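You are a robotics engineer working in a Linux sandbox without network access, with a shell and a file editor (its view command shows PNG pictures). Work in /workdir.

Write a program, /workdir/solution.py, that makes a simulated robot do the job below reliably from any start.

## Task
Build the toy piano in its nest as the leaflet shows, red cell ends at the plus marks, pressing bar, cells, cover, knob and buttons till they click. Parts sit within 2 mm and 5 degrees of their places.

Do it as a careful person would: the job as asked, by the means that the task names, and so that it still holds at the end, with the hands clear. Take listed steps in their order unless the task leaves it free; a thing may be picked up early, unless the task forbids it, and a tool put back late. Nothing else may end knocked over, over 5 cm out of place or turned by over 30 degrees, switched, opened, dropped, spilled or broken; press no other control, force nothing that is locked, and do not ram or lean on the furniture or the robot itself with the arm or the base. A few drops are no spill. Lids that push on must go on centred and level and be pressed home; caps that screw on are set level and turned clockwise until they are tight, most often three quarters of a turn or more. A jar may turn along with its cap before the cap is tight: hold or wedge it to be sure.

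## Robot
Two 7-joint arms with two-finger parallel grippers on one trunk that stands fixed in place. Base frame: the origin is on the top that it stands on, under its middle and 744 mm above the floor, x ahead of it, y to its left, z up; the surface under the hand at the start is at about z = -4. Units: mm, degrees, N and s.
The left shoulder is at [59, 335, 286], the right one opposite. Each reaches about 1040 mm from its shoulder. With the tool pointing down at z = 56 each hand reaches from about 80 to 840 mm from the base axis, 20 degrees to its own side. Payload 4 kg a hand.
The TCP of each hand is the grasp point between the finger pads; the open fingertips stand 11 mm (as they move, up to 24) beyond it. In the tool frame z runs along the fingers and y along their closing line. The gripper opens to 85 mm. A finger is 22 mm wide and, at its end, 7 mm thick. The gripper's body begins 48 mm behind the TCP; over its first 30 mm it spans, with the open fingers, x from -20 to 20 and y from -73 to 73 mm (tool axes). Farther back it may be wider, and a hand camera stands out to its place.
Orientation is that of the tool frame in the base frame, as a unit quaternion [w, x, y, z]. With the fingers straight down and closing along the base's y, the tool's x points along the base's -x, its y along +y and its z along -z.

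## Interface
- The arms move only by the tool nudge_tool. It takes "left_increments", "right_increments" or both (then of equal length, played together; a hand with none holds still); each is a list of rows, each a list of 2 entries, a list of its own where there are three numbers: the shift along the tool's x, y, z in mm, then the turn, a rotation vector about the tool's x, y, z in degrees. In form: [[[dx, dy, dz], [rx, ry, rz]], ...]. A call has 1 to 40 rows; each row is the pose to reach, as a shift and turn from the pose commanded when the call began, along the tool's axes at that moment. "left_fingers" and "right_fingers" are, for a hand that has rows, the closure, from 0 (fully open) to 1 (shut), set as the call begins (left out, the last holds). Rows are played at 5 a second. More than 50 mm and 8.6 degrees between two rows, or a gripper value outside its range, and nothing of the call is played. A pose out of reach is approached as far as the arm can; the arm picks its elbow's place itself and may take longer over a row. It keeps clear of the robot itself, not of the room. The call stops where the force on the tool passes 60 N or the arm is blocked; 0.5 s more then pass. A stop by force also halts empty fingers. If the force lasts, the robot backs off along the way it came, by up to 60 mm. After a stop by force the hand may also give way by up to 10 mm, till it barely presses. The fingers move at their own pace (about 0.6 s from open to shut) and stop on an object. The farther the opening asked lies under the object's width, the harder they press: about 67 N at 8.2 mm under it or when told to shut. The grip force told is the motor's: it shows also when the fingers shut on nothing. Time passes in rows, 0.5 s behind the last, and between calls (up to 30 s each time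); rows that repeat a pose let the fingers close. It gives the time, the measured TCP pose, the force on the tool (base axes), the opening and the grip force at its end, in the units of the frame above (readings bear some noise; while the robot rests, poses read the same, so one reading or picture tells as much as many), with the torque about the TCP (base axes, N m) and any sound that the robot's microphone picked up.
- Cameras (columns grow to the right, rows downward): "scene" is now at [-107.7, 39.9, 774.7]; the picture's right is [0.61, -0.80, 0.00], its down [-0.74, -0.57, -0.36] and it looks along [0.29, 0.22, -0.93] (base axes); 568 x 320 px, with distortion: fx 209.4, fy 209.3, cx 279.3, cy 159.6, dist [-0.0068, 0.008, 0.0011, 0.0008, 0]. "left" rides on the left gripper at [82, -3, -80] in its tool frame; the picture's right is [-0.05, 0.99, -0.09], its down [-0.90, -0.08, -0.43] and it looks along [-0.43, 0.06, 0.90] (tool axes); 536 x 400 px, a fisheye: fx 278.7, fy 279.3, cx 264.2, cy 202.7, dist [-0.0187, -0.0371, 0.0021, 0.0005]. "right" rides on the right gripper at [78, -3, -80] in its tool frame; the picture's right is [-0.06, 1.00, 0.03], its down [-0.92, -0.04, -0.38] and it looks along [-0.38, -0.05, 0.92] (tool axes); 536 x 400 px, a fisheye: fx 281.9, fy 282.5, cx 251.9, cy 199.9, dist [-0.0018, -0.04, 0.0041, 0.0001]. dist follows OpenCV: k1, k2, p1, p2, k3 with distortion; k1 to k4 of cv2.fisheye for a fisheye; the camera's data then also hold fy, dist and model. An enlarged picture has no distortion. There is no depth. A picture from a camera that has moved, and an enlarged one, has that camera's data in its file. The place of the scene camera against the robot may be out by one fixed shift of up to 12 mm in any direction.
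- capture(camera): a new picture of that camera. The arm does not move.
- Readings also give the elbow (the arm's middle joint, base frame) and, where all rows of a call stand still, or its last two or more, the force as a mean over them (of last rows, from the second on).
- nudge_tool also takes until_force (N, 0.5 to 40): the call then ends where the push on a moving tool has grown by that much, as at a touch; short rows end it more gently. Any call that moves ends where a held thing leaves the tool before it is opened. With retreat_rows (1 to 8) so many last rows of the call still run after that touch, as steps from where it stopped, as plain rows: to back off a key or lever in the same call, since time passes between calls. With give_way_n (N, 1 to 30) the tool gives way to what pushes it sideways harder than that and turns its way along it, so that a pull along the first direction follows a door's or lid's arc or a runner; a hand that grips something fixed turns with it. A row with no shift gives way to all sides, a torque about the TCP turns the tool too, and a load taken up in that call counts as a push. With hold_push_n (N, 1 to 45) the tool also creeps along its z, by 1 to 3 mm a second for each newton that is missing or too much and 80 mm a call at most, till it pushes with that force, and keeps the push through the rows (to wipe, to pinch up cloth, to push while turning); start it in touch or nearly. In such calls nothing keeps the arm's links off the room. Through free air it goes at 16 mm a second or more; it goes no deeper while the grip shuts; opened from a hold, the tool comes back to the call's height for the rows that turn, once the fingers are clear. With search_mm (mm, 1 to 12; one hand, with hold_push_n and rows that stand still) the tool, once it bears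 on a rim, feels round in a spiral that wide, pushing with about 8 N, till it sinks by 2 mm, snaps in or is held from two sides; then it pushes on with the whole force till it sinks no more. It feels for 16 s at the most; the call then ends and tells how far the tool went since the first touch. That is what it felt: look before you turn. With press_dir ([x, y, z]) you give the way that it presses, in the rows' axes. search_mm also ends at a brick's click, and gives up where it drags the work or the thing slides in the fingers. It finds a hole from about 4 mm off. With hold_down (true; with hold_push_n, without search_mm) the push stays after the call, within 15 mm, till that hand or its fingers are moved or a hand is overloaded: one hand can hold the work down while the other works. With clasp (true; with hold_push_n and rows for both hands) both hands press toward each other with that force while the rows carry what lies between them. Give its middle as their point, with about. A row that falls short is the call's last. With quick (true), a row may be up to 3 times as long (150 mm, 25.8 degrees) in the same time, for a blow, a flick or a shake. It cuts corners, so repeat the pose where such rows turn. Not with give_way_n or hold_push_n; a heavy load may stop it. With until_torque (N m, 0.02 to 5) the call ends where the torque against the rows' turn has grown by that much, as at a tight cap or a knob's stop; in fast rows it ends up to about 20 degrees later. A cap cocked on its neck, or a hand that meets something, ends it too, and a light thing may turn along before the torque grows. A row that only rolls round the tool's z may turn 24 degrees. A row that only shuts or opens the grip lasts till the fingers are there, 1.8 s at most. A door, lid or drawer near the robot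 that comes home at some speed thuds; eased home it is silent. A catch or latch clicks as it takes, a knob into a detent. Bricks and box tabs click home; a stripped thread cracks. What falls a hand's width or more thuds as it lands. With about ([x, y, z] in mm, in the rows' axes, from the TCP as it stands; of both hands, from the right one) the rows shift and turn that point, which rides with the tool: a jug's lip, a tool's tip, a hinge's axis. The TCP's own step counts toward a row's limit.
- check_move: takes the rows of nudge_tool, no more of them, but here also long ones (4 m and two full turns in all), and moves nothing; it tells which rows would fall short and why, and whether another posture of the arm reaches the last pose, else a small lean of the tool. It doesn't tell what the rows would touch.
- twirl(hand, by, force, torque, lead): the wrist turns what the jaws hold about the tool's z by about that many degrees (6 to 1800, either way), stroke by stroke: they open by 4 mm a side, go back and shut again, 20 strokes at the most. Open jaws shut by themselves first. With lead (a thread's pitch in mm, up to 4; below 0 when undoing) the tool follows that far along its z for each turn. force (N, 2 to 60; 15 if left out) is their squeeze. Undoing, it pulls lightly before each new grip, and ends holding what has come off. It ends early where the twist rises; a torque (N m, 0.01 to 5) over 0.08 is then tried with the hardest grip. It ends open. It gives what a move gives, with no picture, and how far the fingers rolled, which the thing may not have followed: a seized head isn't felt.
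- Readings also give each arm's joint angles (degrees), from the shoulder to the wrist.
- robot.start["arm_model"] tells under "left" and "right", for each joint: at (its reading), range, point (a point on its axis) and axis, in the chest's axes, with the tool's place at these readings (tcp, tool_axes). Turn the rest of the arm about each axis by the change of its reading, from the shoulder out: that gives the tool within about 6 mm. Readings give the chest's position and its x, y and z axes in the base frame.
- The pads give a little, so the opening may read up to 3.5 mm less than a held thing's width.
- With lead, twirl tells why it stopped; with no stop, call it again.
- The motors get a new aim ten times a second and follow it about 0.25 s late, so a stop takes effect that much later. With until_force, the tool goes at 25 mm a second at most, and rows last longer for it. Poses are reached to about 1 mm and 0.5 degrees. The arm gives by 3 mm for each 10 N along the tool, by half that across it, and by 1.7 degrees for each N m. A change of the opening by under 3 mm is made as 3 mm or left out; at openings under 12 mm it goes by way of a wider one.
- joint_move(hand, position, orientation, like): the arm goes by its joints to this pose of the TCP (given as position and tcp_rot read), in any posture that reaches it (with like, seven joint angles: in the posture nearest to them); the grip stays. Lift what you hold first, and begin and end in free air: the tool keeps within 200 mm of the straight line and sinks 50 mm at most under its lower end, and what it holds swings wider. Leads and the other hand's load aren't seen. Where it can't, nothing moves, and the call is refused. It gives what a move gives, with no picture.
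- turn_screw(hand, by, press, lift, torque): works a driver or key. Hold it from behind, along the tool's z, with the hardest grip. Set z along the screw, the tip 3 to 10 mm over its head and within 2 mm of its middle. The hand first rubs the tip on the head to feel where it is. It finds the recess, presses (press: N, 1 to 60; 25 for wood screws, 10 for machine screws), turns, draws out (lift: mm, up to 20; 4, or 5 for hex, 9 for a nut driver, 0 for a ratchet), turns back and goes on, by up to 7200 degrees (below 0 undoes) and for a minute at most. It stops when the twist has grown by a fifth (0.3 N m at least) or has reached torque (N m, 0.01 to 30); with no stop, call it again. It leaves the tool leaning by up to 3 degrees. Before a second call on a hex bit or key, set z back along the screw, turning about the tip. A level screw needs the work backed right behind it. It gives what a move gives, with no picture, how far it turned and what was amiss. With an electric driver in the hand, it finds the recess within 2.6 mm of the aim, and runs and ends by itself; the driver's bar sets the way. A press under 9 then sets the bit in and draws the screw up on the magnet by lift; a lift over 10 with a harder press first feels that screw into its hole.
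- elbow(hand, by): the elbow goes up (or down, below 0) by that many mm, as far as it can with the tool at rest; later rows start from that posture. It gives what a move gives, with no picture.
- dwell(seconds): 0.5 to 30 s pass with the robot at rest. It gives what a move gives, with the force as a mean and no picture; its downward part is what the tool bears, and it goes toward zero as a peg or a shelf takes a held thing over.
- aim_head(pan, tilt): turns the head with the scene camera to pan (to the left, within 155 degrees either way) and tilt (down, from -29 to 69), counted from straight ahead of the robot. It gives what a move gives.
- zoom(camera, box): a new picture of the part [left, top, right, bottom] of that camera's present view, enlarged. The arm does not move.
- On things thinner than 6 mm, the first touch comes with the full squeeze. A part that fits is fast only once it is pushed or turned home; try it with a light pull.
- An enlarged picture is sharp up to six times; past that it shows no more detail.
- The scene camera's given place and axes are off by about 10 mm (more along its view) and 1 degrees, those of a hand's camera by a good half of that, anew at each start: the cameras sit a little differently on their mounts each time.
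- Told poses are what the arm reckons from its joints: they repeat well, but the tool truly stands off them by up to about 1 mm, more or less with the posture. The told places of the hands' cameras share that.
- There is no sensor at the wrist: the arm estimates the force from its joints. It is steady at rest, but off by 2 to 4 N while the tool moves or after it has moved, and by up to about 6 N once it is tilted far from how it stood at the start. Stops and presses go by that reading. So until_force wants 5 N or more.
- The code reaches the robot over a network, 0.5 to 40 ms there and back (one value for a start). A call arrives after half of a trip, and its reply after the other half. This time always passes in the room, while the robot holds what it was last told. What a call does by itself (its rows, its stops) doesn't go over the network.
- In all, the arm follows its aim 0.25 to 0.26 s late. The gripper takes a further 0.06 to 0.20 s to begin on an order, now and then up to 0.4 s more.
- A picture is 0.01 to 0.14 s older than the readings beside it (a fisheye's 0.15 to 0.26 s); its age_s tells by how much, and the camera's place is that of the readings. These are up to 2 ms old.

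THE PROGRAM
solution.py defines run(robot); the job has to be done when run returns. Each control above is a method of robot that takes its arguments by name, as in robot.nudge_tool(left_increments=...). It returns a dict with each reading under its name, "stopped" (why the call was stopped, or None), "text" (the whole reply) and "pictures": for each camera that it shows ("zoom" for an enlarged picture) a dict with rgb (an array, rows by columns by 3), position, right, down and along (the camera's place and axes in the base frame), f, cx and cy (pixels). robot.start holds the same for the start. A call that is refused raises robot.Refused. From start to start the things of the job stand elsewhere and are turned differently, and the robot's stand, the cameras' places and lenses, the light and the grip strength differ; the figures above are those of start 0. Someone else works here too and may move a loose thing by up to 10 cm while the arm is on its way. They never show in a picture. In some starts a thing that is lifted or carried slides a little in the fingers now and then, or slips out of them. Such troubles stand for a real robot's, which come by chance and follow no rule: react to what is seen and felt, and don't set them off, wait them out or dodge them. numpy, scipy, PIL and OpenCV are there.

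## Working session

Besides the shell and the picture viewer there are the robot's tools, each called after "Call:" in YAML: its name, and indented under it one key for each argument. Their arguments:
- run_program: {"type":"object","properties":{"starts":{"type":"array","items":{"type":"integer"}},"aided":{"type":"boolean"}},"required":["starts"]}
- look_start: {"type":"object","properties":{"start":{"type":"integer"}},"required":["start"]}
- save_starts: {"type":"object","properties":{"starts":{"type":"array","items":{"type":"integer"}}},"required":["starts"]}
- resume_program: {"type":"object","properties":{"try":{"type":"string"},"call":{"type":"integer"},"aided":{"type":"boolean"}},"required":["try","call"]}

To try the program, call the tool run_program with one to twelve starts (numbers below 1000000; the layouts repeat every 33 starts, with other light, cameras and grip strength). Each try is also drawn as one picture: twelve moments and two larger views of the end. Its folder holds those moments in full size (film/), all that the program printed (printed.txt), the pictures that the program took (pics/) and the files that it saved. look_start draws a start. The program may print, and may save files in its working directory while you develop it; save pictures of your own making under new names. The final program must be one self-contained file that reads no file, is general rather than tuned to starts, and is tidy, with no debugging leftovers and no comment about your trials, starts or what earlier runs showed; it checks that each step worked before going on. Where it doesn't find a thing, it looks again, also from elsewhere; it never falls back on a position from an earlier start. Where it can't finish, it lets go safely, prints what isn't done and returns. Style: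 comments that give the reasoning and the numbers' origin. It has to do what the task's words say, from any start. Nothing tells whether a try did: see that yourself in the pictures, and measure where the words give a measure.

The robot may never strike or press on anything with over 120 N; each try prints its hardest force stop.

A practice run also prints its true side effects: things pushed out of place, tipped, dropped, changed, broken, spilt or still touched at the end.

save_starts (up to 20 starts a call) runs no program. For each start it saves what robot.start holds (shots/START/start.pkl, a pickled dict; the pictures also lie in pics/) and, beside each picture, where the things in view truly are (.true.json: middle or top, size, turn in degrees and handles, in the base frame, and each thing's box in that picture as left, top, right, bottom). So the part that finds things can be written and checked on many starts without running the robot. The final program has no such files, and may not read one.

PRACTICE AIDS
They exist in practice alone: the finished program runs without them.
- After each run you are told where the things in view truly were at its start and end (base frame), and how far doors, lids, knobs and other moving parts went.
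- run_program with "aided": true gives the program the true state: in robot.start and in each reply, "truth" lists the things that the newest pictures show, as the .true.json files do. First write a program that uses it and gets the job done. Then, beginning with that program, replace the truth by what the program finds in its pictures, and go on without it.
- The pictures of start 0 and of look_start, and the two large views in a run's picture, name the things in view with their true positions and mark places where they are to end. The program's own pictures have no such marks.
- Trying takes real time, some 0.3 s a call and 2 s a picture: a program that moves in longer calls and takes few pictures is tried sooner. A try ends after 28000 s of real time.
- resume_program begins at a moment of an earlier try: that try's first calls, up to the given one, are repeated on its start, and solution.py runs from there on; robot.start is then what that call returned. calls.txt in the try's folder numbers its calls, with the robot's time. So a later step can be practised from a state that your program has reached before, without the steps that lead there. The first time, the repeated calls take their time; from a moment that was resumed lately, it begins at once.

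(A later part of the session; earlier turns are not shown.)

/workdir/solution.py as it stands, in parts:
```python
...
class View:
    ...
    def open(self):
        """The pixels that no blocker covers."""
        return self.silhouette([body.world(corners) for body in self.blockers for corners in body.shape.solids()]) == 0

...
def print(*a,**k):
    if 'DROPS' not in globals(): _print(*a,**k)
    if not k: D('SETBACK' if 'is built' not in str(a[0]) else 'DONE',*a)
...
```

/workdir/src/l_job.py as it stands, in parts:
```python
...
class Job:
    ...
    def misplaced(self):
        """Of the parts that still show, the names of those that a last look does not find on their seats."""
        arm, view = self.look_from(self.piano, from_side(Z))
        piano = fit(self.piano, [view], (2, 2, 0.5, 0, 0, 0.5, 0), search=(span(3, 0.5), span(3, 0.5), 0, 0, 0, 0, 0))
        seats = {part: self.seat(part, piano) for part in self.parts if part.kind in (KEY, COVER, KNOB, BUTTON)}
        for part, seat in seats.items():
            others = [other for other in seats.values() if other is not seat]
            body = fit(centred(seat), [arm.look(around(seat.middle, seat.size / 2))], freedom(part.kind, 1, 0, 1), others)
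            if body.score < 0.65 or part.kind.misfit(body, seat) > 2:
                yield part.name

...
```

```bash
cd /workdir && cat src/b_shape.py src/c_models.py
```

```text
# ---------------------------------------------------------------------------
# Wire models: points along the edges of a thing, and the solids that hide them.
# ---------------------------------------------------------------------------
class Shape:
    """Each edge point has a place, a tangent, the normals of its two faces and a rounding radius.

    Opposite normals mark the axis of a cylinder, whose outline depends on the eye.
    """

    def __init__(self, step=1.5):
        self.step = step
        self.rows = np.zeros((0, 14))
        self.boxes = []
        self.drums = []
        self.bounds = None
        self.spine = np.zeros((1, 3))       # points along x of a shape that is bent up or down

    def add(self, place, tangent, n1, n2, radius=0.0, side=0.0):
        columns = [np.broadcast_to(np.asarray(a, float), place.shape) for a in (place, tangent, n1, n2)]
        self.rows = np.vstack([self.rows, np.hstack(columns + [np.tile([radius, side], (len(place), 1))])])

    def line(self, a, b, n1=Z, n2=Z, radius=0.0, side=0.0, step=None):
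        a, b = np.array(a, float), np.array(b, float)
        count = max(1, int(np.linalg.norm(b - a) / (step or self.step) + 0.37))
        t = (np.arange(count)[:, None] + 0.5) / count
        self.add(a + t * (b - a), unit(b - a), n1, n2, radius, side)

    def circle(self, centre, r, slope1=90, slope2=90, axis=2, rounding=0.0, arc=(0, 360)):
        """A face's slope is its normal's angle: 0 outward, 90 along the axis, 180 inward."""
        w, u, v = np.roll(np.eye(3), -axis, axis=0)
        count = max(8, int(np.radians(arc[1] - arc[0]) * r / self.step + 0.37))
        t = np.radians(arc[0] + (arc[1] - arc[0]) * (np.arange(count)[:, None] + 0.5) / count)
        out = u * np.cos(t) + v * np.sin(t)
        n1, n2 = (out * np.cos(a) + w * np.sin(a) for a in np.radians([slope1, slope2]))
        self.add(np.array(centre, float) + r * out, np.cross(w, out), n1, n2, rounding)

    def hole(self, x, r, depth):
        self.circle((x, 0, depth), r, 90, 180)
        self.circle((x, 0, 0), r, -90, -90)

    def outline(self, corners):
        for a, b in zip(corners, corners[1:] + corners[:1]):
            self.line(a, b, step=0.8)

    def box(self, lo, hi, rounding=0.0, foot=True, edges=True, step=None):
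        ends = np.array([lo, hi], float)
        self.boxes.append((ends[0] + 0.3 * rounding, ends[1] - 0.3 * rounding))
        if not edges:
            return
        for k, a, b in itertools.product(range(3), (0, 1), (0, 1)):
            i, j = (k + 1) % 3, (k + 2) % 3
            n1, n2 = np.eye(3)[i] * (2 * a - 1), np.eye(3)[j] * (2 * b - 1)
            if (n1 + n2)[2] < 0 and not foot:
                continue
            edge = ends.copy()
            edge[:, i], edge[:, j] = ends[a, i], ends[b, j]
            edge[:, k] += (rounding, -rounding)
            self.line(*edge, n1, n2, rounding, step=step)

    def drum(self, foot, r, length, axis=2, solid=True, step=None):
        foot, w = np.array(foot, float), np.eye(3)[axis]
        for side in (-1, 1):
            self.line(foot, foot + w * length, w, -w, r, side, step)
        if solid:
            self.drums.append((foot, r, length, axis))

    def pin(self, x, y, z0, z1, r, tip_r, cone):
        """A peg with a conical tip."""
        self.drum((x, y, z0), r, z1 - z0 - cone, step=1.0)
        self.circle((x, y, z1), tip_r, 90, 30)

    def joined(self, other, offset):
        """This shape together with another one at that offset."""
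        both = Shape()
        both.rows = np.vstack([self.rows, other.rows + np.pad(offset, (0, 11))])
        both.boxes = self.boxes + [(lo + offset, hi + offset) for lo, hi in other.boxes]
        both.drums = self.drums + [(foot + offset, *rest) for foot, *rest in other.drums]
        return both

    def only(self, chosen):
        part = copy.copy(self)
        part.rows = self.rows[chosen]
        return part

    def crosswise(self, least):
        """Only the edges that run across x: they alone tell where a long part begins and ends."""
        return self.only(np.abs(self.rows[:, 4]) > least)

    def solids(self):
        """For each solid, points whose hull it is."""
        found = [np.array(list(itertools.product(*zip(lo, hi)))) for lo, hi in self.boxes]
        t = np.linspace(0, 2 * np.pi, 16, endpoint=False)[:, None]
        for foot, r, length, axis in self.drums:
            w, u, v = np.roll(np.eye(3), -axis, axis=0)
            ring = foot + r * (u * np.cos(t) + v * np.sin(t))
            found.append(np.vstack([ring, ring + w * length]))
        return found

    def corners(self):
        """The corners of the box around all solids."""
        if self.bounds is None:
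            points = np.vstack(self.solids())
            self.bounds = np.array(list(itertools.product(*zip(points.min(0), points.max(0)))))
        return self.bounds

    @property
    def size(self):
        return float(np.linalg.norm(np.ptp(self.corners(), axis=0)))

    def seen_from(self, eye):
        """The points as they show from there, whether a face shows there, and whether they are outline."""
        place, tangent, n1, n2 = (self.rows[:, i:i + 3] for i in (0, 3, 6, 9))
        radius, side = self.rows[:, 12:13], self.rows[:, 13]
        core = place - radius * (n1 + n2)
        ray = eye - core
        ray -= tangent * np.sum(ray * tangent, axis=1, keepdims=True)
        front1, front2 = (np.sum(ray * n, axis=1) > radius[:, 0] for n in (n1, n2))
        across = np.cross(tangent, unit(ray))
        across *= np.where(side != 0, side, np.sign(np.sum(across * (n1 + n2), axis=1)))[:, None]
        lean = np.minimum(radius / np.linalg.norm(ray, axis=1, keepdims=True), 1.0)
        across = across * np.sqrt(1 - lean ** 2) + unit(ray) * lean
        outline = (side != 0) | (front1 != front2)
        points = core + radius * np.where(outline[:, None], across, unit(n1 + n2))
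        return points, np.where(side != 0, lean[:, 0] < 1, front1 | front2), outline

    def hides(self, points, eye, margin=-0.15):
        """Whether the solids, grown by the margin, lie between the points and the eye."""
        ray = eye - points
        ray[np.abs(ray) < 1e-9] = 1e-9
        hidden = np.zeros(len(points), bool)
        least, most = np.vstack([points, eye]).min(0) - margin, np.vstack([points, eye]).max(0) + margin
        for lo, hi in self.boxes:
            if (lo > most).any() or (hi < least).any():
                continue
            a, b = (lo - margin - points) / ray, (hi + margin - points) / ray
            hidden |= np.maximum(np.minimum(a, b).max(1), 0) < np.minimum(np.maximum(a, b).min(1), 1)
        for foot, r, length, axis in self.drums:
            rest = [k for k in range(3) if k != axis]
            if (foot - r > most)[rest].any() or (foot + r < least)[rest].any():
                continue
            p, d = (points - foot)[:, rest], ray[:, rest]
            dd = np.sum(d * d, axis=1)
            middle = -np.sum(p * d, axis=1) / dd
            half = np.sqrt(np.maximum(middle ** 2 - (np.sum(p * p, axis=1) - (r + margin) ** 2) / dd, 0))
            a = (foot[axis] - margin - points[:, axis]) / ray[:, axis]
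            b = (foot[axis] + length + margin - points[:, axis]) / ray[:, axis]
            enter = np.maximum(np.maximum(np.minimum(a, b), middle - half), 0)
            hidden |= enter < np.minimum(np.minimum(np.maximum(a, b), middle + half), 1)
        return hidden


@dataclass
class Body:
    """A shape at a pose, with its scale and, once fitted, the share of its edge points that were found."""
    shape: Shape
    pose: np.ndarray
    scale: float = 1.0
    score: float = 0.0
    count: int = 0
    pivot: np.ndarray = field(default_factory=lambda: np.eye(4))    # the axes along which a fit moves it
    hue: float = None

    def local(self, points):
        return apply(inv(self.pose), points) / self.scale

    def world(self, points):
        return apply(self.pose, np.asarray(points, float) * self.scale)

    def carried(self, T):
        return replace(self, pose=T @ self.pose)

    def pose_at(self, x):
        """The pose that a bent body would have if it ran straight on from x."""
        low, mid, high = np.interp((x - 5, x, x + 5), self.shape.spine[:, 0], self.shape.spine[:, 2])
        return (self.pose @ shift(np.array([x, 0, mid]) * self.scale) @ turn(Y * np.degrees(np.arctan2(low - high, 10)))
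                @ shift(X * -x * self.scale))

    @property
    def middle(self):
        return self.world(self.shape.corners().mean(0))

    @property
    def size(self):
        return self.shape.size


def apart(a, b):
    """How far apart two bodies' middles are, seen from above."""
    return float(np.linalg.norm((a.middle - b.middle)[:2]))


# ---------------------------------------------------------------------------
# The kit, measured from enlarged pictures at scale 1 (key pitch 28 mm). All its parts
# share one scale. Base frame: origin on the floor under the middle of the row of key
# pins, x to the player's right, y away from the player.
# ---------------------------------------------------------------------------
KEY_X = (np.arange(8) - 3.5) * 28.0
CELL_X = (-36.0, 18.0, 72.0)
SOCKET_X = (-40.0, 0.0, 40.0)
MARK_X, MARK_Y = 17.2, 60.0     # polarity marks, from the middle of their cell's place
FLOOR_HEIGHT = 10.6             # the base's floor above the table


@cache
def base_shape():
    s = Shape()

    def blade(x, y, w, length, top):
        s.box((x - w, y - length, 0), (x + w, y + length, top - 2), edges=False)
        s.line((x, y - length, top), (x, y + length, top))
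        for a in (-1, 1):
            s.line((x + a * w, y - length, 0), (x + a * w, y + length, 0), X * a, -Z)
            for b in (-1, 1):
                s.line((x + a * w, y + b * length, 0), (x + a * w, y + b * length, top - 2), X * a, Y * b)

    s.box((-108, -5.9, 0), (108, 5.9, 12.8), step=3)
    for x in KEY_X:
        s.pin(x, 0, 12.8, 25.05, 1.97, 1, 1.8)
    for x in np.arange(-112, 113, 28):
        blade(x, -45, 0.6, 4, 19.7)
    for x in (-100, -56, 0, 56, 100):
        s.box((x - 1.9, -82, 0), (x + 1.9, -62, 2.05))
    for g in (-1, 1):
        s.pin(g * 56, -72, 2, 12.65, 1.97, 1, 1.8)
        for x, y, r, shoulder, tip in ((116, 0, 5, 25.6, 33.1), (118, -26, 4, 14.85, 22.05),
                                       (118, 66, 4, 14.85, 22.05)):
            s.drum((g * x, y, 0), r, shoulder)
            s.circle((g * x, y, shoulder), r, 90, 0)
            s.pin(g * x, y, shoulder, tip, 1.97, 1, 2)
    for x in (-63, -9, 45, 99):
        blade(x, 41, 1, 5, 16.1)
    for middle, g in itertools.product(CELL_X, (-1, 1)):
        x = middle + g * 18
        s.box((x - 2, 33.4, 0), (x + 2, 48.6, 3.8))
        s.box((x - 2, 31.35, 0), (x + 2, 33.4, 12.1))
        s.box((x - 2, 48.6, 0), (x + 2, 50.65, 12.1))
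        # Only the stroke that plus and minus share: which is which is read from their colour.
        s.outline([(middle + g * MARK_X + a * 4.9, MARK_Y + b, 0) for a, b in ((1, 1), (-1, 1), (-1, -1), (1, -1))])
    s.circle((-96, 39, 6), 22.8, 90, 0)
    s.circle((-96, 39, 6), 21.3, 90, 180)
    s.circle((-96, 39, 0), 22.8, -90, 0)
    for lo, hi in (((-128, -99), (-125.3, 75)), ((125.3, -99), (128, 75)),
                   ((-128, -99), (128, -96.6)), ((-128, 72.6), (128, 75))):
        s.box(lo + (0,), hi + (16.2,), edges=False)
    s.box((-136, -108, -10), (136, 84, -0.3), edges=False)
    s.box((-147, -120, -10), (147, 95, -5), edges=False)
    return s


def board_shape():
    s = Shape(1.0)
    s.box((-112.9, -11, 0), (112.9, 11, 1.6), step=3)
    for x in KEY_X:
        s.circle((x, 0, 1.6), 5)
    for x in (-56, 56):
        s.hole(x, 2.3, 1.6)
    return s


@cache
def strip_shape(curl=0.0):
    """The rubber strip, with its ends bent up (or down, below 0) by curl degrees."""
    s = Shape(1.0)
    s.box((-110, -8, 0), (110, 8, 2.8), step=2.5)
    s.boxes.clear()
    for x in KEY_X:
        s.circle((x, 0, 8.8), 4.8, 90, 10)
        s.circle((x, 0, 2.8), 6.0, -90, 10)
    for x in (-56, 56):
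        s.hole(x, 2.35, 2.8)
    # Under its own weight a beam's slope grows fastest near the middle and levels off outward.
    along = np.linspace(-110, 110, 221)
    slope = np.radians(curl) * np.sign(along) * (1 - (1 - np.abs(along) / 110) ** 3)
    line = np.cumsum(np.column_stack([np.cos(slope), 0 * slope, np.sin(slope)]), axis=0)
    line = (line + line[::-1] * (-1, 1, 1)) / 2
    s.spine = line - line[110]

    def bent(points):
        angle = np.interp(points[:, 0], along, slope)
        spin = Rotation.from_rotvec(-angle[:, None] * Y)
        middle = np.column_stack([np.interp(points[:, 0], along, c) for c in s.spine.T])
        return middle + spin.apply(points * (0, 1, 1)), spin

    s.rows[:, :3], spin = bent(s.rows[:, :3])
    for i in (3, 6, 9):
        s.rows[:, i:i + 3] = spin.apply(s.rows[:, i:i + 3])
    for p in bent(np.outer(np.arange(-100, 101, 20), X))[0]:
        s.box(p + (-10, -8, 1), p + (10, 8, 1.4), edges=False)
    s.drums += [(p, 4.3, 7.3, 2) for p in bent(np.outer(KEY_X, X))[0]]
    return s


def key_shape():
    """Origin under the pin hole; the body lies toward -y."""
    s = Shape(1.0)
    s.box((-12.9, -95, 0), (12.9, -39, 14), 2.0, step=1.5)
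    s.box((-4.05, -41, 0), (4.05, -9, 13.75), 0.45)
    s.box((-3.1, -10, 0), (3.1, -3, 8))
    s.step = 0.6
    s.drum((0, 0, 0), 5.95, 8)
    s.circle((0, 0, 8), 5.95, 90, 0, arc=(-55, 235))
    s.circle((0, 0, 0), 5.95, -90, 0, arc=(-55, 235))
    s.hole(0, 2.35, 8)
    return s


def bar_shape():
    s = Shape(0.6)
    s.box((-122, -7, 0), (122, 7, 8), 1.2, step=1.5)
    for x in (-116, 116):
        s.hole(x, 2.2, 8)
    return s


def speaker_shape():
    s = Shape(1.0)
    s.drum((0, 0, 0), 19.8, 12)
    s.circle((0, 0, 0), 19.8, -90, 0)
    s.circle((0, 0, 12), 19.8, 90, 0)
    return s


def cell_shape():
    """Origin in the middle, the red end toward +x."""
    s = Shape(0.8)
    s.drum((-25.2, 0, 0), 7.13, 49.2, axis=0)
    s.circle((-25.2, 0, 0), 7.13, -90, 0, axis=0, rounding=0.4)
    s.circle((24, 0, 0), 7.13, 90, 0, axis=0, rounding=0.4)
    s.circle((7.9, 0, 0), 7.13, 0, 0, axis=0)
    return s


def cap_shape(r, shoulder, top_r, height):
    """A button or the knob: a drum with a chamfered top."""
    s = Shape(0.7)
    s.drum((0, 0, 0), r, shoulder)
    s.drums.append((np.zeros(3), top_r, height, 2))
    s.circle((0, 0, 0), r, -90, 0)
    s.circle((0, 0, shoulder), r, 40, 0)
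    s.circle((0, 0, height), top_r, 40, 90)
    return s


def cover_shape():
    """Origin on the top face."""
    s = Shape(1.2)
    s.box((-127.4, -55, -22), (127.4, 57, 0), edges=False)
    s.line((-127, -55, 0), (127, -55, 0), Z, -Y, step=3)
    for g in (-1, 1):
        s.line((g * 127.4, -55, 0), (g * 127.4, 46, 0), Z, X * g, step=3)
    for r, count in ((0, 1), (7, 6), (14, 12), (21, 18)):
        for a in np.arange(count) * 2 * np.pi / count:
            s.circle((-91.2 + r * np.cos(a), 16 + r * np.sin(a), 0), 1.65)
    for i in range(7):
        a = np.radians(200 - 37 * i)
        s.circle((94 + 19 * np.cos(a), 8 + 19 * np.sin(a), 0), 0.78 + 0.25 * i)
    s.box((-45, 5, -3), (45, 13.6, 24), edges=False)
    for x in SOCKET_X:
        s.circle((x, -33, 6), 11.85, 90, 0)
        s.circle((x, -33, 6), 10.35, 90, 180)
    s.pin(94, 8, 0, 9, 2.9, 1.95, 2)
    s.circle((94, 8, 0), 2.9, -90, 0)
    return s


def on_panel(x, y):
    """Where the leaflet's picture "from above" shows a point of the base, from the middle of the sheet's foot."""
    return np.array([100.2 + 0.389 * x, 56.5 + 0.389 * y, 0])


def leaflet_shape():
    """That picture's outlines, and the sheet's nearest corner, in the plane of the sheet."""
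    s = Shape(1.0)
    s.outline([on_panel(x, y) for x, y in ((-128, -100), (128, -100), (128, 76), (-128, 76))])
    s.line(on_panel(-128, -36), on_panel(128, -36))
    for x in np.arange(-112, 113, 28):
        s.line(on_panel(x, -94), on_panel(x, -42))
    for x, y, r in [(x, -14, 4.2) for x in SOCKET_X] + [(94, 27, 5)]:
        s.circle(on_panel(x, y), r)
    s.line((0, 7, 0), (209.5, 7, 0), step=2)
    s.line((209.5, 7, 0), (209.5, 100, 0), step=2)
    s.box((-210, 0, -3), (210, 305, -1), edges=False)
    return s


def fingertip(opening):
    """How far the tips stand beyond the TCP: the pads swing on links 57.5 mm long."""
    return np.sqrt(57.49 ** 2 - (opening / 2 - 5.6) ** 2) - 33.0


def gripper_shape(opening):
    """The pads (22 x 37.3 x 6.6 mm) with their edges, and rough solids for the rest, in the tool frame."""
    s = Shape(0.8)
    tip = fingertip(opening)
    for g in (-1, 1):
        def slab(half_x, y0, y1, z0, z1):
            a, b = sorted(g * (opening / 2 + y) for y in (y0, y1))
            s.box((-half_x, a, tip - z1), (half_x, b, tip - z0), edges=False)

        slab(10.9, 0, 6.6, 0, 37.3)
        slab(8, 6.6, 13.2, 7.5, 45)
        slab(19, 1.5, 17, 40, 100)
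        slab(14, 10, 42, 40, 100)
        face, seam, back = (g * (opening / 2 + y) for y in (0, 1.57, 6.6))
        for x, y, n1, n2 in ((10.9, face, X, -g * Y), (10.9, seam, X, X), (10.9, back, X, g * Y),
                             (-10.9, face, -X, -g * Y)):
            s.line((x, y, tip - 37.3), (x, y, tip - 4), n1, n2)
        s.line((-7, face, tip), (7, face, tip), Z, -g * Y, step=0.5)
        s.line((-10.9, face, tip - 37.3), (10.9, face, tip - 37.3), -Z, -g * Y)
        s.line((10.9, face, tip - 37.3), (10.9, back, tip - 37.3), -Z, X, step=0.5)
    s.box((-20, -32, -100), (20, 32, -55), edges=False)
    s.box((-38, -45, -95), (38, 45, -75), edges=False)
    return s
```

```bash
cd /workdir && grep -E "fit#.* misplaced" runs/051_start253/dev.txt | tail -5 | cut -c1-130; grep -E "spot.*cover|PLAN (cover|purple key)" runs/049_start263/dev.txt | cut -c1-170 | head -12; cat src/d_vision.py
```

```text
1419.1   fit#250 misplaced<build<run [40] sc 0.27 n 809 d [ 0.19 -1.42  0.01] [-0.73 -0.38 -0.21] s 1.005
1419.1   fit#252 misplaced<build<run [41] sc 0.16 n 248 d [1.05 0.2  0.  ] [-0.14  0.16 -0.  ] s 1.005
1419.1   fit#254 misplaced<build<run [42] sc 0.26 n 141 d [1.05 0.46 0.  ] [0.02 0.11 0.  ] s 1.005
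1419.1   fit#256 misplaced<build<run [43] sc 0.35 n 141 d [-1.25 -0.11  0.  ] [-0.16 -0.02 -0.  ] s 1.005
1419.1   fit#258 misplaced<build<run [44] sc 0.40 n 141 d [-1.12  0.1   0.  ] [-0.02 -0.29 -0.  ] s 1.005
  77.1   spot 11 cover 0.38[146 136] 0.87[144 137]
 488.8 PLAN purple key [445.07 926.77   4.16] tilt 0 left Grip [  0 -22] 8.1 90 13 8 ('ASIDE', array([189.82, -50.  ,  -2.38]))
 549.8 PLAN purple key [258.9   -2.09   3.77] tilt 0 left Grip [  0 -22] 8.1 270 13 35 
 905.9   spot 164 cover 0.27[143 137] 0.99[144 137] 0.99[144 137]
 905.9   spot 164 cover 0.27[143 137] 0.99[144 137]
 905.9 PLAN cover [144.04 136.79  21.83] tilt 1 left Grip [0.  9.3] 8.6 180 13 18 
# ---------------------------------------------------------------------------
# Pictures, and fitting the wire models to their edges.
# ---------------------------------------------------------------------------
def camera_pose(picture):
    T = shift(picture["position"])
    axes = np.column_stack([picture["right"], picture["down"], picture["along"]])
    T[:3, :3] = Rotation.from_matrix(axes).as_matrix()
    return T


def sample(image, uv):
    grid = uv.reshape(uv.shape[0], -1, 2).astype(np.float32)
    values = cv2.remap(image, grid, None, cv2.INTER_LINEAR, borderMode=cv2.BORDER_REPLICATE)
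    return values.reshape(uv.shape[:-1] + image.shape[2:])


class View:
    """An enlarged picture (which has no distortion) with its camera's pose and what blocks its sight."""

    def __init__(self, picture, pose, blockers=()):
        self.rgb = picture["rgb"]
        self.f = picture["f"]
        self.centre = np.array([picture["cx"], picture["cy"]])
        self.size = np.array(self.rgb.shape[1::-1])
        self.pose = pose
        self.blockers = list(blockers)
        self.smooth = cv2.GaussianBlur(self.rgb.astype(np.float32), (0, 0), 0.8)

    @property
    def eye(self):
        return self.pose[:3, 3]

    def carried(self, T):
        view = copy.copy(self)
        view.pose, view.blockers = T @ self.pose, [body.carried(T) for body in self.blockers]
        return view

    @cached_property
    def hsv(self):
        """Hue, saturation and brightness. Table, trays and paper are grey, which gives the colour cast."""
        px = self.smooth[::6, ::6].reshape(-1, 3)
        px = px[(px.min(1) > 45) & (px.max(1) < 245) & (px.min(1) > 0.68 * px.max(1))]
        cast = np.median(px / px.mean(1, keepdims=True), axis=0) if len(px) > 300 else np.float32(1)
        return cv2.cvtColor(self.smooth / cast, cv2.COLOR_RGB2HSV)

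    @cached_property
    def open(self):
        """The pixels that no blocker covers."""
        return self.silhouette([body.world(corners) for body in self.blockers for corners in body.shape.solids()]) == 0

    @cached_property
    def steps(self):
        """The pixels on sharp edges; shadows and the table's grain are softer."""
        return cv2.Canny(cv2.GaussianBlur(self.rgb, (0, 0), 1.0), 30, 60, L2gradient=True) > 0

    @cached_property
    def details(self):
        """The sharp edges, without those that run straight for 100 pixels (some 35 mm), as the rims of the flat trays do."""
        mask = cv2.dilate(np.uint8(self.steps), np.ones((2, 2)))
        lines = cv2.HoughLinesP(mask, 1, np.pi / 720, 70, minLineLength=100, maxLineGap=3)
        for line in () if lines is None else lines.reshape(-1, 2, 2).tolist():
            cv2.line(mask, *line, 0, 7)
        return self.steps & (mask > 0)

    @cached_property
    def grain(self):
        """The step, in grey levels a pixel, that grain alone seldom reaches. A third of any picture is plain."""
        slopes = np.linalg.norm(self.smooth[::4, 2:] - self.smooth[::4, :-2], axis=2) / 2
        return max(2.2, 2.8 * np.percentile(slopes, 35))

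    @cached_property
    def edge_distances(self):
        """For normals in steps of 22.5 degrees, how many pixels away the nearest edge with such a normal is."""
        slopes = cv2.Sobel(self.smooth, -1, 1, 0) + 1j * cv2.Sobel(self.smooth, -1, 0, 1)
        doubled = np.angle(np.sum(slopes ** 2, axis=2), deg=True)
        edges = cv2.Canny(np.uint8(self.smooth), 6 * self.grain, 12 * self.grain, L2gradient=True) > 0
        return np.array([cv2.distanceTransform(np.uint8(~edges | (np.abs(wrap(doubled - 45 * k)) > 45)), cv2.DIST_L2, 3)
                         for k in range(8)])

    def silhouette(self, solids):
        mask = np.zeros(self.rgb.shape[:2], np.uint8)
        for corners in solids:
            uv, depth = self.project(corners)
            if depth.min() > 1:
                cv2.fillConvexPoly(mask, cv2.convexHull(np.rint(uv).astype(np.int32)), 1)
        return mask

    def chroma(self):
        """From 0 to 1, how surely each pixel is coloured; in the dark, grain alone gives some saturation."""
        return np.clip((self.hsv[..., 1] - 0.15 - 8 / (self.hsv[..., 2] + 1)) / 0.12, 0, 1)

    def tint(self, hue):
        """From 0 to 1, how surely each pixel has that hue. The kit's colours lie at least 23 degrees apart."""
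        return np.clip((20 - np.abs(wrap(self.hsv[..., 0] - hue))) / 6, 0, 1) * self.chroma()

    def darkness(self):
        return -np.log(self.hsv[..., 2] + 15)

    def hue_at(self, points):
        x, y = np.clip(np.rint(self.project(points)[0]), 0, self.size - 1).astype(int).T
        h, s, _ = self.hsv[y, x].T
        return float(np.angle(np.sum(s ** 2 * np.exp(1j * np.radians(h))), deg=True))

    def project(self, points):
        q = apply(inv(self.pose), points)
        depth = np.maximum(q[..., 2], 1.0)
        return self.f * q[..., :2] / depth[..., None] + self.centre, depth

    def shows(self, uv, border=3):
        return np.all((uv > border) & (uv < self.size - 1 - border), axis=-1)

    def sees(self, points):
        return self.shows(self.project(points)[0]) & ~self.blocked(points, margin=2)

    def on_level(self, uv, z):
        """Where the rays of these pixels meet the level z."""
        xy = (np.asarray(uv, float) - self.centre) / self.f
        ray = np.concatenate([xy, np.ones(xy.shape[:-1] + (1,))], axis=-1) @ self.pose[:3, :3].T
        return self.eye + ray * ((z - self.eye[2]) / np.minimum(ray[..., 2:], -0.05))

    def blocked(self, points, others=(), margin=0.7):
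        hidden = np.zeros(len(points), bool)
        for body in self.blockers + list(others):
            hidden |= body.shape.hides(body.local(points), body.local(self.eye), margin)
        return hidden


@dataclass
class Edges:
    """The edge points of a body that a view shows, each with the picture's edges across it."""
    view: View
    index: np.ndarray
    points: np.ndarray
    uv: np.ndarray
    normal: np.ndarray
    mm_per_px: np.ndarray
    offsets: np.ndarray = None
    strength: np.ndarray = None

    def moved(self, body):
        """How far each point goes along its normal, in pixels, when the body stands so."""
        return np.sum((self.view.project(body.world(self.points))[0] - self.uv) * self.normal, axis=1)


def visible_edges(body, view, others=()):
    eye = body.local(view.eye)
    points, facing, outline = body.shape.seen_from(eye)
    # A rounded edge is sharp only as an outline; seen face on, its place depends on the light.
    facing &= outline | (body.shape.rows[:, 12] < 0.7)
    uv, depth = view.project(body.world(points))
    index = np.flatnonzero(facing & view.shows(uv) & (depth > 20))
    index = index[~body.shape.hides(points[index], eye)]
    index = index[~view.blocked(body.world(points[index]), others)]
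    along = view.project(body.world(points[index] + 0.1 * body.shape.rows[index, 3:6]))[0] - uv[index]
    lengthwise = np.linalg.norm(along, axis=1) * depth[index] / view.f > 0.025
    index, along = index[lengthwise], unit(along[lengthwise])
    return Edges(view, index, points[index], uv[index], along[:, ::-1] * (1, -1), depth[index] / view.f)


def find_edges(edges, reach, keep=6):
    """Notes the sharpest colour steps within reach (mm) across each edge point."""
    half = int(np.clip(reach / np.median(edges.mm_per_px), 3, 70)) + 2
    steps = np.arange(-half, half + 1)
    line = edges.uv[:, None] + steps[None, :, None] * edges.normal[:, None]
    along = (edges.normal[:, ::-1] * (1, -1))[:, None]
    profile = sum(sample(edges.view.smooth, line + along * k) for k in (-1.2, 0, 1.2)) / 3
    slope = np.linalg.norm(profile[:, 2:] - profile[:, :-2], axis=2) / 2
    before, middle, after = slope[:, :-2], slope[:, 1:-1], slope[:, 2:]
    peaks = np.where((middle >= before) & (middle > after), middle, 0)
    where = steps[2:-2] + 0.5 * (before - after) / np.minimum(before - 2 * middle + after, -1e-6) * (peaks > 0)
    best = np.argsort(-peaks, axis=1)[:, :keep]
    edges.offsets = np.take_along_axis(where, best, axis=1)
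    peaks = np.take_along_axis(peaks, best, axis=1)
    edges.strength = peaks ** 4 / (peaks ** 4 + edges.view.grain ** 4) * (0.6 + 0.4 * peaks / (peaks + 10))
    return edges


def nearest_edges(edges, moved, width):
    """For each point, the miss (mm) to its likeliest edge, and that edge's weight."""
    miss = (edges.offsets - moved[:, None]) * edges.mm_per_px[:, None]
    width = np.maximum(width, 0.7 * edges.mm_per_px)[:, None]
    weight = edges.strength * np.exp(-0.5 * (miss / width) ** 2)
    best = np.argmax(weight, axis=1)[:, None]
    return np.take_along_axis(miss, best, 1)[:, 0], np.take_along_axis(weight, best, 1)[:, 0]


def nudged(body, x):
    """The body shifted and turned along its pivot's axes, and scaled."""
    move = body.pivot @ shift(x[:3]) @ turn(x[3:6]) @ inv(body.pivot)
    return replace(body, pose=body.pose @ move, scale=body.scale + x[6])


def centred(body):
    return replace(body, pivot=shift(body.shape.corners().mean(0) * body.scale))


def sighted(body, view):
    """The body with its pivot's z along the line of sight, the direction in which that view tells its place least."""
    axes = shift(body.middle) @ toward(view.eye - body.middle) @ turn(Z * yaw_of(body.pose))
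    return replace(body, pivot=inv(body.pose) @ axes)


def turned(body, attitude):
    """The body turned about its own middle."""
    middle = centred(body).pivot
    return replace(body, pose=body.pose @ middle @ attitude @ inv(middle))


def rescaled(body, view, scale):
    """The body at another scale, and so much nearer or farther that it looks the same."""
    return replace(body.carried(shift((body.pose[:3, 3] - view.eye) * (scale / body.scale - 1))), scale=scale)


def fit(body, views, doubt, others=(), search=None, widths=(1.2, 0.6, 0.3, 0.2)):
    """Moves the body until its edges lie on those of the views.

    doubt: how far its x, y, z, three turns and scale may be off (0: not at all).
    search: ranges of the same seven values to be tried out in full beforehand.
    """
    doubt = np.array(doubt, float)
    free = np.flatnonzero(doubt)
    x = np.zeros(7)

    def gather(reach):
        here = nudged(body, x)
        found = [visible_edges(here, view, others) for view in views]
        found = [find_edges(e, reach) for e in found if len(e.index) > 3]
        slopes = [np.column_stack([e.moved(nudged(body, x + 1e-3 * row)) for row in np.eye(7)]) * 1e3
                  for e in found]
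        return found, slopes

    if search is not None:
        tries = np.array(list(itertools.product(*[np.atleast_1d(r) for r in search])), np.float32)
        found, slopes = gather(1.0)
        if found:
            reach = max(np.percentile((np.abs(J) @ np.abs(tries).max(0)) * e.mm_per_px, 90)
                        for e, J in zip(found, slopes))
            x = tries[np.argmax(sum(votes(find_edges(e, reach + 1, 12), J, tries, widths[0] * 0.6)
                                    for e, J in zip(found, slopes)))].astype(float)
    for width in widths:
        found, slopes = gather(2.5 * width)
        if not found:
            return replace(body, score=0.0, count=0)
        J = np.vstack([J * e.mm_per_px[:, None] for e, J in zip(found, slopes)])[:, free]
        # An edge is placed to about a pixel, and neighbouring points err alike: hence 0.3 mm at best.
        noise = np.concatenate([np.hypot(0.3, 1.5 * e.mm_per_px) for e in found])
        begin = x.copy()
        for _ in range(5):
            pairs = [nearest_edges(e, S @ (x - begin), width) for e, S in zip(found, slopes)]
            miss, weight = (np.concatenate(a) for a in zip(*pairs))
            weighted = J.T * (weight / noise ** 2)
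            normal = weighted @ J + np.diag(doubt[free] ** -2)
            x[free] += np.linalg.solve(normal, weighted @ miss - x[free] / doubt[free] ** 2)
    return replace(nudged(body, x), score=float(np.mean(np.minimum(weight / 0.4, 1))), count=len(weight))


def votes(edges, slopes, tries, width):
    """For each small move to be tried, how well the edge points would then meet the picture's edges."""
    some = slice(None, None, max(1, len(edges.index) // 250))
    steps = np.arange(-72, 73)
    width = np.maximum(width / edges.mm_per_px[some], 1.0)[:, None, None]
    table = np.max(edges.strength[some, :, None]
                   * np.exp(-0.5 * ((edges.offsets[some, :, None] - steps) / width) ** 2), axis=1)
    total = np.zeros(len(tries))
    for row, slope in zip(table, slopes[some].astype(np.float32)):
        total += row[np.clip(np.rint(tries @ slope).astype(int) + 72, 0, 144)]
    return total


def closeness(edges, moves, width):
    """From 0 to 1, how near each edge point comes to an edge that runs its way, for moves by (point, u or v, try)."""
    u, v = np.clip(edges.uv[..., None] + moves + 0.5, 0, edges.view.size[:, None] - 1).astype(int).swapaxes(0, 1)
    direction = np.rint(np.arctan2(edges.normal[:, 1:], edges.normal[:, :1]) * 8 / np.pi).astype(int) % 8
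    return 1 / (1 + (edges.view.edge_distances[direction, v, u] * edges.mm_per_px[:, None] / width) ** 2)


def shaken(body, views, spread):
    """A random search that closes in on the best match. It is coarser than a fit, but reaches much farther.

    spread: the likely errors of the body's x, y, z and three turns.
    """
    chance = np.random.default_rng(0)
    sparse = replace(body, shape=body.shape.only(slice(None, None, 1 + len(body.shape.rows) // 200)))
    found = [visible_edges(sparse, view) for view in views]
    slopes = [np.stack([e.view.project(nudged(body, row).world(e.points))[0] - e.uv for row in np.eye(7)[:6]], axis=-1)
              for e in found]
    best = np.zeros((1, 6))
    for share, width in ((1, 3), (0.45, 2), (0.2, 1.2), (0.08, 0.8)):
        tries = chance.choice(best, 1200) + chance.normal(size=(1200, 6)) * spread * share
        total = sum(closeness(e, slope @ tries.T, width).sum(0) for e, slope in zip(found, slopes))
        best = tries[np.argsort(-total)[:15]]
    return replace(nudged(body, np.append(best[0], 0)), score=total.max() / (1 + sum(len(e.index) for e in found)))


def span(reach, step):
    count = int(round(reach / step))
    return np.arange(-count, count + 1) * step
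```

```bash
cd /workdir && cat src/e_detect.py src/g_setup.py; head -40 src/a_geom.py
```

```text
# ---------------------------------------------------------------------------
# Finding things roughly: their silhouettes are tried on a picture laid out flat.
# ---------------------------------------------------------------------------
class Plan:
    """A view laid out on the level z, north up being +y, within reach of a middle."""

    def __init__(self, view, z, middle, reach, cell):
        self.view, self.z, self.cell = view, z, cell
        corners = view.on_level(np.array([(0, 0), (1, 0), (0, 1), (1, 1)]) * view.size, z)[:, :2]
        self.origin = np.maximum(corners.min(0), np.asarray(middle[:2]) - reach)
        end = np.maximum(np.minimum(corners.max(0), np.asarray(middle[:2]) + reach), self.origin + 8 * cell)
        x, y = np.meshgrid(*(np.arange(a, b, cell) for a, b in zip(self.origin, end)))
        self.uv = view.project(np.dstack([x, y, np.full_like(x, z)]))[0]
        self.valid = view.shows(self.uv, 1)

    def lay(self, image):
        return sample(image, self.uv)

    def sources(self, likeness, soft):
        """The divergence of the likeness's gradient, clipped so that every clear edge counts alike.

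        Its sum over a silhouette is the length of outline along which likeness falls outward.
        """
        image = cv2.GaussianBlur(self.lay(likeness.astype(np.float32)), (0, 0), 0.9)
        gy, gx = np.gradient(image)
        weight = self.valid / (np.hypot(gx, gy) + soft)
        return -(np.gradient(gx * weight, axis=1) + np.gradient(gy * weight, axis=0)).astype(np.float32)

    def rings(self, radius, count):
        """The middles and scores of the best circles of that radius, be they lighter or darker than the ground."""
        gy, gx = np.gradient(cv2.GaussianBlur(self.lay(self.view.darkness()), (0, 0), 0.7))
        # Squared, a slope and its opposite are the same complex number.
        slopes = (gx + 1j * gy) ** 2 / (gx ** 2 + gy ** 2 + 0.02 ** 2) * self.valid
        steps = span(radius + 4, self.cell)
        offsets = steps + 1j * steps[:, None]
        ring = np.exp(-0.5 * ((np.abs(offsets) - radius) / 1.2) ** 2)
        ring = ring / ring.sum() * np.exp(2j * np.angle(offsets))
        scores = sum(cv2.filter2D(part(slopes).astype(np.float32), -1, part(ring)) for part in (np.real, np.imag))
        return [(self.origin + np.array(peak) * self.cell, score) for peak, score in peaks_of(scores, count, 20 / self.cell)]


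def peaks_of(scores, count, apart):
    for _ in range(count):
        _, score, _, peak = cv2.minMaxLoc(scores)
        cv2.circle(scores, peak, int(apart), -1.0, -1)
        yield peak, score


def stencil(plan, body, solids, half):
    """The body's silhouette on the plan, in a square around the body's origin."""
    fine = np.zeros((4 * (2 * half + 1),) * 2, np.uint8)
    eye = plan.view.eye
    for corners in solids:
        p = body.world(corners)
        shadow = eye[:2] + (p - eye)[:, :2] * (plan.z - eye[2]) / (p[:, 2:] - eye[2])
        px = ((shadow - body.pose[:2, 3]) / plan.cell + half + 0.5) * 4 - 0.5
        cv2.fillConvexPoly(fine, cv2.convexHull(np.rint(px).astype(np.int32)), 255)
    return cv2.resize(fine, None, fx=0.25, fy=0.25, interpolation=cv2.INTER_AREA).astype(np.float32) / 255


def match_outline(plan, layers, body, reach, yaws, count=1):
    """The best places within reach of the body's for its silhouette, each scored from 0 to 1.

    layers: for each of its colours, the sources of that colour and the solids that have it.
    """
    half = int((np.linalg.norm(body.shape.corners(), axis=1).max() * body.scale + 15) / plan.cell)
    wide = half + int(reach / plan.cell)
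    at = np.rint((body.pose[:2, 3] - plan.origin) / plan.cell)
    cut = np.float32([[1, 0, wide - at[0]], [0, 1, wide - at[1]]])
    windows = [cv2.warpAffine(sources, cut, (2 * wide + 1,) * 2) for sources, _ in layers]
    found = []
    for yaw in yaws:
        spin = turn(Z * (yaw - yaw_of(body.pose))) @ shift(-body.pose[:3, 3])
        masks = [stencil(plan, body.carried(shift(body.pose[:3, 3]) @ spin), solids, half) for _, solids in layers]
        scores = (sum(cv2.matchTemplate(window, mask, cv2.TM_CCORR) for window, mask in zip(windows, masks))
                  / sum(np.hypot(*np.gradient(mask)).sum() for mask in masks))
        for peak, score in peaks_of(scores, min(count, 4), half / 4):
            place = plan.origin + (at + peak - (wide - half)) * plan.cell
            found.append(replace(body.carried(shift(*place, body.pose[2, 3]) @ spin), score=score))
    # Matches that differ by less than a fifth of the length and half of the width are the same one.
    corners, kept = body.shape.corners(), []
    for new in sorted(found, key=lambda new: -new.score):
        if len(kept) < count and all(np.any(np.abs(old.local(new.world(corners)) - corners)
                                            > np.ptp(corners, axis=0) * (0.2, 0.5, 1)) for old in kept):
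            kept.append(new)
    return kept


# ---------------------------------------------------------------------------
# Setting up: where the base and the leaflet are, and how the hand cameras truly sit.
# ---------------------------------------------------------------------------
def blueness(view):
    r, g, b = view.smooth.transpose(2, 0, 1)
    return np.clip((b - r) / (b + r + 10) * 10 - 1, 0, 1) * (g > r)


def base_outline(view, guess, reach, yaws, scales):
    """The base by its blue silhouette."""
    block = Shape()
    block.box((-128, -99, 0), (128, 75, 16), edges=False)
    plan = Plan(view, guess[2, 3] + 12, guess[:3, 3], reach + 200, 2 + reach / 400)
    layers = [(plan.sources(blueness(view), 0.08), block.solids())]
    return max((match_outline(plan, layers, Body(block, guess, scale), reach, yaws)[0] for scale in scales),
               key=lambda body: body.score)


def base_from_head(rig):
    """Good to some 25 mm. The player's side faces the robot, so the base's x points about along -y."""
    picture = rig.robot.start["pictures"]["scene"]
    for pan in (0, 45, -45, None):
        base = base_outline(View(picture, camera_pose(picture)), flat(350, 0, 6, 0), 560, span(44, 2) - 90, (0.95, 1.03))
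        if base.score > 0.3:
            return base
        if pan is not None:
            rig.call("aim_head", pan=pan, tilt=62)
            picture = rig.call("capture", camera="scene")["pictures"]["scene"]
    raise Setback("the base is nowhere to be seen")


def base_from_hand(view, guess):
    """The base in one picture. Its size stands in for its distance, which only a second place can tell apart."""
    rough = base_outline(view, guess, 60, yaw_of(guess) + span(9, 1.5), 1 + span(0.15, 0.025))
    return fit(replace(rough, shape=base_shape()), [view], (5, 5, 0, 1, 1, 2, 0.03), widths=(1.5, 1, 0.6, 0.3, 0.2),
               search=(span(4, 1), span(4, 1), 0, 0, 0, span(1, 0.5), span(0.024, 0.008)))


def solve_mount(arm, base, doubt, sights, pads):
    """The camera's correction, and the level base, that agree best with all that was seen.

    sights: pairs of the camera's told pose and the base in the camera's frame.
    pads: places of the TCP in the camera's frame. The arm's own errors are about 0.3 mm and 0.07 degrees.
    """
    def unpack(x):
        return shift(x[:3]) @ turn(x[3:6]), nudged(base, np.r_[x[6:9], 0, 0, x[9:]])

    def misses(x):
        correction, body = unpack(x)
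        rows = [x / np.r_[10, 10, 10, 1, 1, 1, doubt]]
        for told, seen in sights:
            pose = seen.pose.copy()
            pose[:3, 3] *= body.scale / seen.scale
            miss = inv(body.pose) @ told @ correction @ pose
            rows += [miss[:3, 3] / 0.3, rotvec(miss) / 0.07]
        return np.concatenate(rows + [apply(arm.told_mount @ correction, p) / 0.35 for p in pads])

    correction, body = unpack(least_squares(misses, np.zeros(11), loss="soft_l1", f_scale=3).x)
    if any(gap(body.pose, told @ correction @ seen.pose)[1] > 0.55 for told, seen in sights):
        raise Setback(f"the {arm.side} camera's views of the base do not agree")
    return correction, body


def redness_of_marks(view, base):
    """For each cell's place, how much redder its right mark is than its left: plus is red, minus is white."""
    points = base.world([(x + g * MARK_X + d, MARK_Y, 0) for x in CELL_X for g in (-1, 1) for d in (-2, 0, 2)])
    r, g, _ = sample(view.smooth, view.project(points)[0]).T
    redness = ((r - g) / (r + g + 10)).reshape(3, 2, 3).mean(2)
    return (redness[:, 1] - redness[:, 0]) * view.sees(points).reshape(3, 6).all(1)


def sheet_at(row, view):
    """The sheet whose row of keys is within half a key of that row, for a view given in the sheet's own axes."""
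    keys = on_panel(0, -68)
    sheet = Body(leaflet_shape(), shift(row.world(-keys)), row.scale, pivot=shift(keys * row.scale))
    sheet = fit(sheet, [view], (5, 5, 0, 0, 0, 1, 0.03), widths=(1.5, 1),
                search=(span(6, 1), span(5, 1), 0, 0, 0, span(1.5, 0.5), span(0.08, 0.01)))
    return fit(sheet, [view], (5, 5, 0, 1, 2, 2, 0.03), widths=(1, 0.6, 0.5))


def read_leaflet(arms, base):
    """The sheet, and the hues that it shows for the keys, the buttons and the knob, from left to right."""
    room, block = arms[0].room, Shape()
    block.box(on_panel(-128, -100) - on_panel(0, -68), on_panel(128, -36) - on_panel(0, -68), edges=False)
    frame = room.leaflet @ turn(X * 60)
    point = apply(frame, on_panel(0, 0))
    places = [(arm, T) for arm in arms for T in arm.outlooks(point, 300)]
    for side in (0, 0.6, -0.6, 0):
        def cost(place):
            askew = np.linalg.norm(unit((place[1] @ place[0].mount)[:3, 3] - point) - unit(frame[:3, 2] + side * frame[:3, 0]))
            return 60 * askew + place[0].effort(place[1])

        arm, T = places.pop(int(np.argmin([cost(place) for place in places])))
        with suppress(Setback):
            arm.travel(T, WIDE)
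            view = arm.look(around(point, 125))
            level = view.carried(inv(frame))
            # The row of keys is the one solid block of strong colour on the sheet's lower part.
            plan = Plan(level, 0, on_panel(0, -68), 130, 1)
            layers = [(plan.sources(np.clip(view.hsv[..., 1] / 0.15 - 2, 0, 1), 0.08), block.solids())]
            row = max((match_outline(plan, layers, Body(block, shift(on_panel(0, -68)), scale), 60, [0])[0]
                       for scale in 1 + span(0.14, 0.02)), key=lambda body: body.score)
            # The lines between the keys also match where the sheet is off by a whole key.
            sheet = max((sheet_at(row.carried(shift(X * x)), level) for x in span(10, 10)), key=lambda body: body.score).carried(frame)
            if sheet.score > 0.7:
                sheet = rescaled(sheet, view, sheet.scale * (view.eye[2] - room.table) / (view.eye[2] - sheet.pose[2, 3]))
                spots = [(x, -68) for x in KEY_X] + [(x, -14) for x in SOCKET_X] + [(94, 27)]
                if view.sees(sheet.world([on_panel(*spot) for spot in spots])).all():
                    return sheet, [view.hue_at(sheet.world(around(on_panel(*spot), 1.2))) for spot in spots]
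    raise Setback("the leaflet cannot be read")


def calibrate(arm, base, doubt, count):
    """Looks at the base from count places and at the hand's own pads; gives the base and its marks' redness."""
    places = []
    for distance in (250, 300, 360, 430):
        if len(places) < 8:
            places += arm.outlooks(base.world((0, -10, 8)), distance)
    sights, been, redness, hue = [], [], 0, None
    while places and len(sights) < count and len(been) < count + 3:
        def novelty(T):
            gaps = [gap(T @ arm.mount, U @ arm.mount) for U in been]
            return min([min(d, 200) + min(angle, 110) for d, angle in gaps], default=0) - 3 * arm.effort(T)

        been.append(places.pop(int(np.argmax([novelty(T) for T in places]))))
        with suppress(Setback):
            arm.travel(been[-1], WIDE)
            view = arm.look(around(base.world((0, -10, 8)), 150))
            seen = base_from_hand(view, base.pose)
            if seen.score > 0.62 and seen.count > 600:
                sights.append((view.pose @ inv(arm.correction), seen.carried(inv(view.pose))))
                redness += redness_of_marks(view, seen)
                hue = view.hue_at(seen.world([(x, -25, 0) for x in span(110, 5)]))
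    if len(sights) < count - 1:
        raise Setback(f"the {arm.side} camera does not make out the base")
    arm.correction, _ = solve_mount(arm, base, doubt, sights, [])
    # Views from above hardly tell how far back along the fingers the camera sits; the pads do.
    pads = []
    for opening in (70, 48, 59, 80):
        if len(pads) < 2:
            arm.grip(opening)
            view = arm.look(around(arm.pose[:3, 3], opening / 2 + 25))
            hand = view.blockers.pop()
            for reach, step, widths in ((12, 1.5, (2, 1)), (3, 0.5, (0.6, 0.3, 0.2))):
                hand = fit(hand, [view], (9, 9, 9, 0, 0, 0, 0), search=[span(reach, step)] * 3 + [0] * 4, widths=widths)
            if hand.score > 0.75:
                pads.append((inv(view.pose) @ hand.pose)[:3, 3])
    arm.correction, base = solve_mount(arm, base, doubt, sights, pads)
    return replace(base, shape=base_shape(), hue=hue), redness


import copy
import itertools
from contextlib import suppress
from dataclasses import dataclass, field, replace
from functools import cache, cached_property, partial

import cv2
import numpy as np
from scipy.optimize import least_squares, linear_sum_assignment
from scipy.spatial.transform import Rotation

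# ---------------------------------------------------------------------------
# Poses. A pose is a 4 x 4 matrix in mm; angles are in degrees.
# ---------------------------------------------------------------------------
X, Y, Z = np.eye(3)


def unit(v):
    return v / np.maximum(np.linalg.norm(v, axis=-1, keepdims=True), 1e-12)


def wrap(angle):
    return (np.asarray(angle) + 180.0) % 360.0 - 180.0


def shift(x, y=None, z=None):
    T = np.eye(4)
    T[:3, 3] = x if y is None else (x, y, z)
    return T


def turn(rotvec):
    T = np.eye(4)
    T[:3, :3] = cv2.Rodrigues(np.radians(np.asarray(rotvec, float)))[0]
    return T


def inv(T):
    U = np.eye(4)
    U[:3, :3] = T[:3, :3].T
```

```bash
cd /workdir && cat build.sh; head -20 solution.py | cut -c1-140; sed -i 's/if body.score < 0.65 or part.kind.misfit(body, seat) > 2:/if body.score < 0.55 or part.kind.misfit(body, seat) > 2:/' src/l_job.py; ls runs/049_start263/film | head -20; python3 -c "
from PIL import Image
import glob
f=sorted(glob.glob('runs/049_start263/film/*'))
ims=[Image.open(x) for x in f]
print([i.size for i in ims])
"
```

```text
#!/bin/sh
# usage: build.sh [extra files]   (no extras = final program)
cd /workdir; cat src/*.py "$@" > solution.py; python -m py_compile solution.py && wc -l solution.py
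import copy
import itertools
from contextlib import suppress
from dataclasses import dataclass, field, replace
from functools import cache, cached_property, partial

import cv2
import numpy as np
from scipy.optimize import least_squares, linear_sum_assignment
from scipy.spatial.transform import Rotation

# ---------------------------------------------------------------------------
# Poses. A pose is a 4 x 4 matrix in mm; angles are in degrees.
# ---------------------------------------------------------------------------
X, Y, Z = np.eye(3)


def unit(v):
    return v / np.maximum(np.linalg.norm(v, axis=-1, keepdims=True), 1e-12)

00_0s.png
01_43s.png
02_87s.png
03_123s.png
04_181s.png
05_259s.png
06_359s.png
07_495s.png
08_696s.png
09_817s.png
10_962s.png
11_1121s.png
[(640, 400), (640, 400), (640, 400), (640, 400), (640, 400), (640, 400), (640, 400), (640, 400), (640, 400), (640, 400), (640, 400), (640, 400)]
```

View /workdir/runs/049_start263/film/07_495s.png

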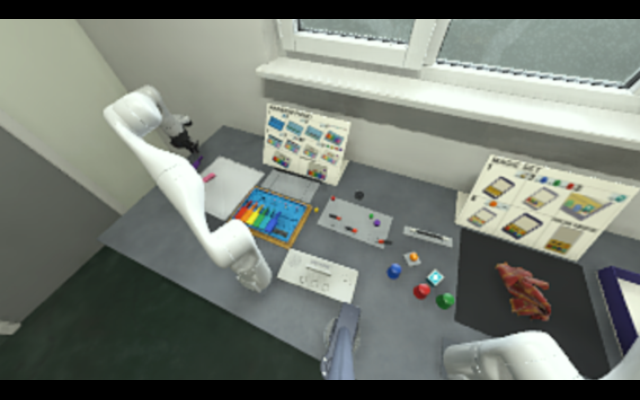

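```bash
cd /workdir && awk '$1>=526 && $1<=550' runs/049_start263/dev.txt | grep -v "fit#" | sed 's/q \[[^]]*\]//' | cut -c1-150 | head -14
```

```text
 526.8    c300 nudge l fly<travel<set_aside 18  p [216.2, -49.8, 92.6] F [1.1, -1.4, 0.6] o 8.1 57.5   
 529.5    c301 nudge l move<feel<set_aside 13 {'until_force': 8} p [215.6, -49.9, 51.1] F [-2.3, -0.5, 3.0] o 8.1 57.9  STOP stopped in row 11 (left h
 529.5 SETBACK purple key: something is in the way on the free spot
 534.0    c302 nudge l fly<travel<set_aside 17  p [250.7, -17.0, 93.0] F [-1.6, 0.4, 0.3] o 8.1 57.2   
 536.8    c303 nudge l move<feel<set_aside 13 {'until_force': 8} p [249.8, -17.5, 49.8] F [0.2, 1.6, 0.2] o 8.1 57.6  STOP stopped in row 11 (left han
 537.9    c304 nudge l move<feel<let_go 8 {'until_force': 8} p [249.4, -17.4, 46.4] F [0.0, 0.6, -0.6] o 8.1 57.9  STOP stopped in row 2 (left hand): 
 539.4    c305 nudge l grip<release<let_go 3  p [250.1, -17.2, 46.5] F [-0.5, 0.3, -0.3] o 12.7 0.0   
 540.8    c306 nudge l release<let_go<install 4  p [250.2, -17.0, 71.4] F [-0.4, -0.3, 0.4] o 12.7 0.1   
 540.8 TRY ck306 purple key astray
 544.8    c307 nudge l fly<travel<look_from 17  p [297.3, -16.6, 174.9] F [-0.7, -0.6, -0.8] o 85.3 0.0   
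 544.8  view 104 left look_from<examine<advance
 547.5    c309 nudge l fly<travel<look_from 10  p [362.9, -41.0, 133.3] F [0.6, 0.1, 1.5] o 85.3 0.0   
 547.5  view 105 left look_from<examine<advance
 549.8    c311 nudge l fly<travel<look_from 8  p [334.0, -29.9, 159.3] F [0.1, 1.3, -0.9] o 85.3 0.0   
```

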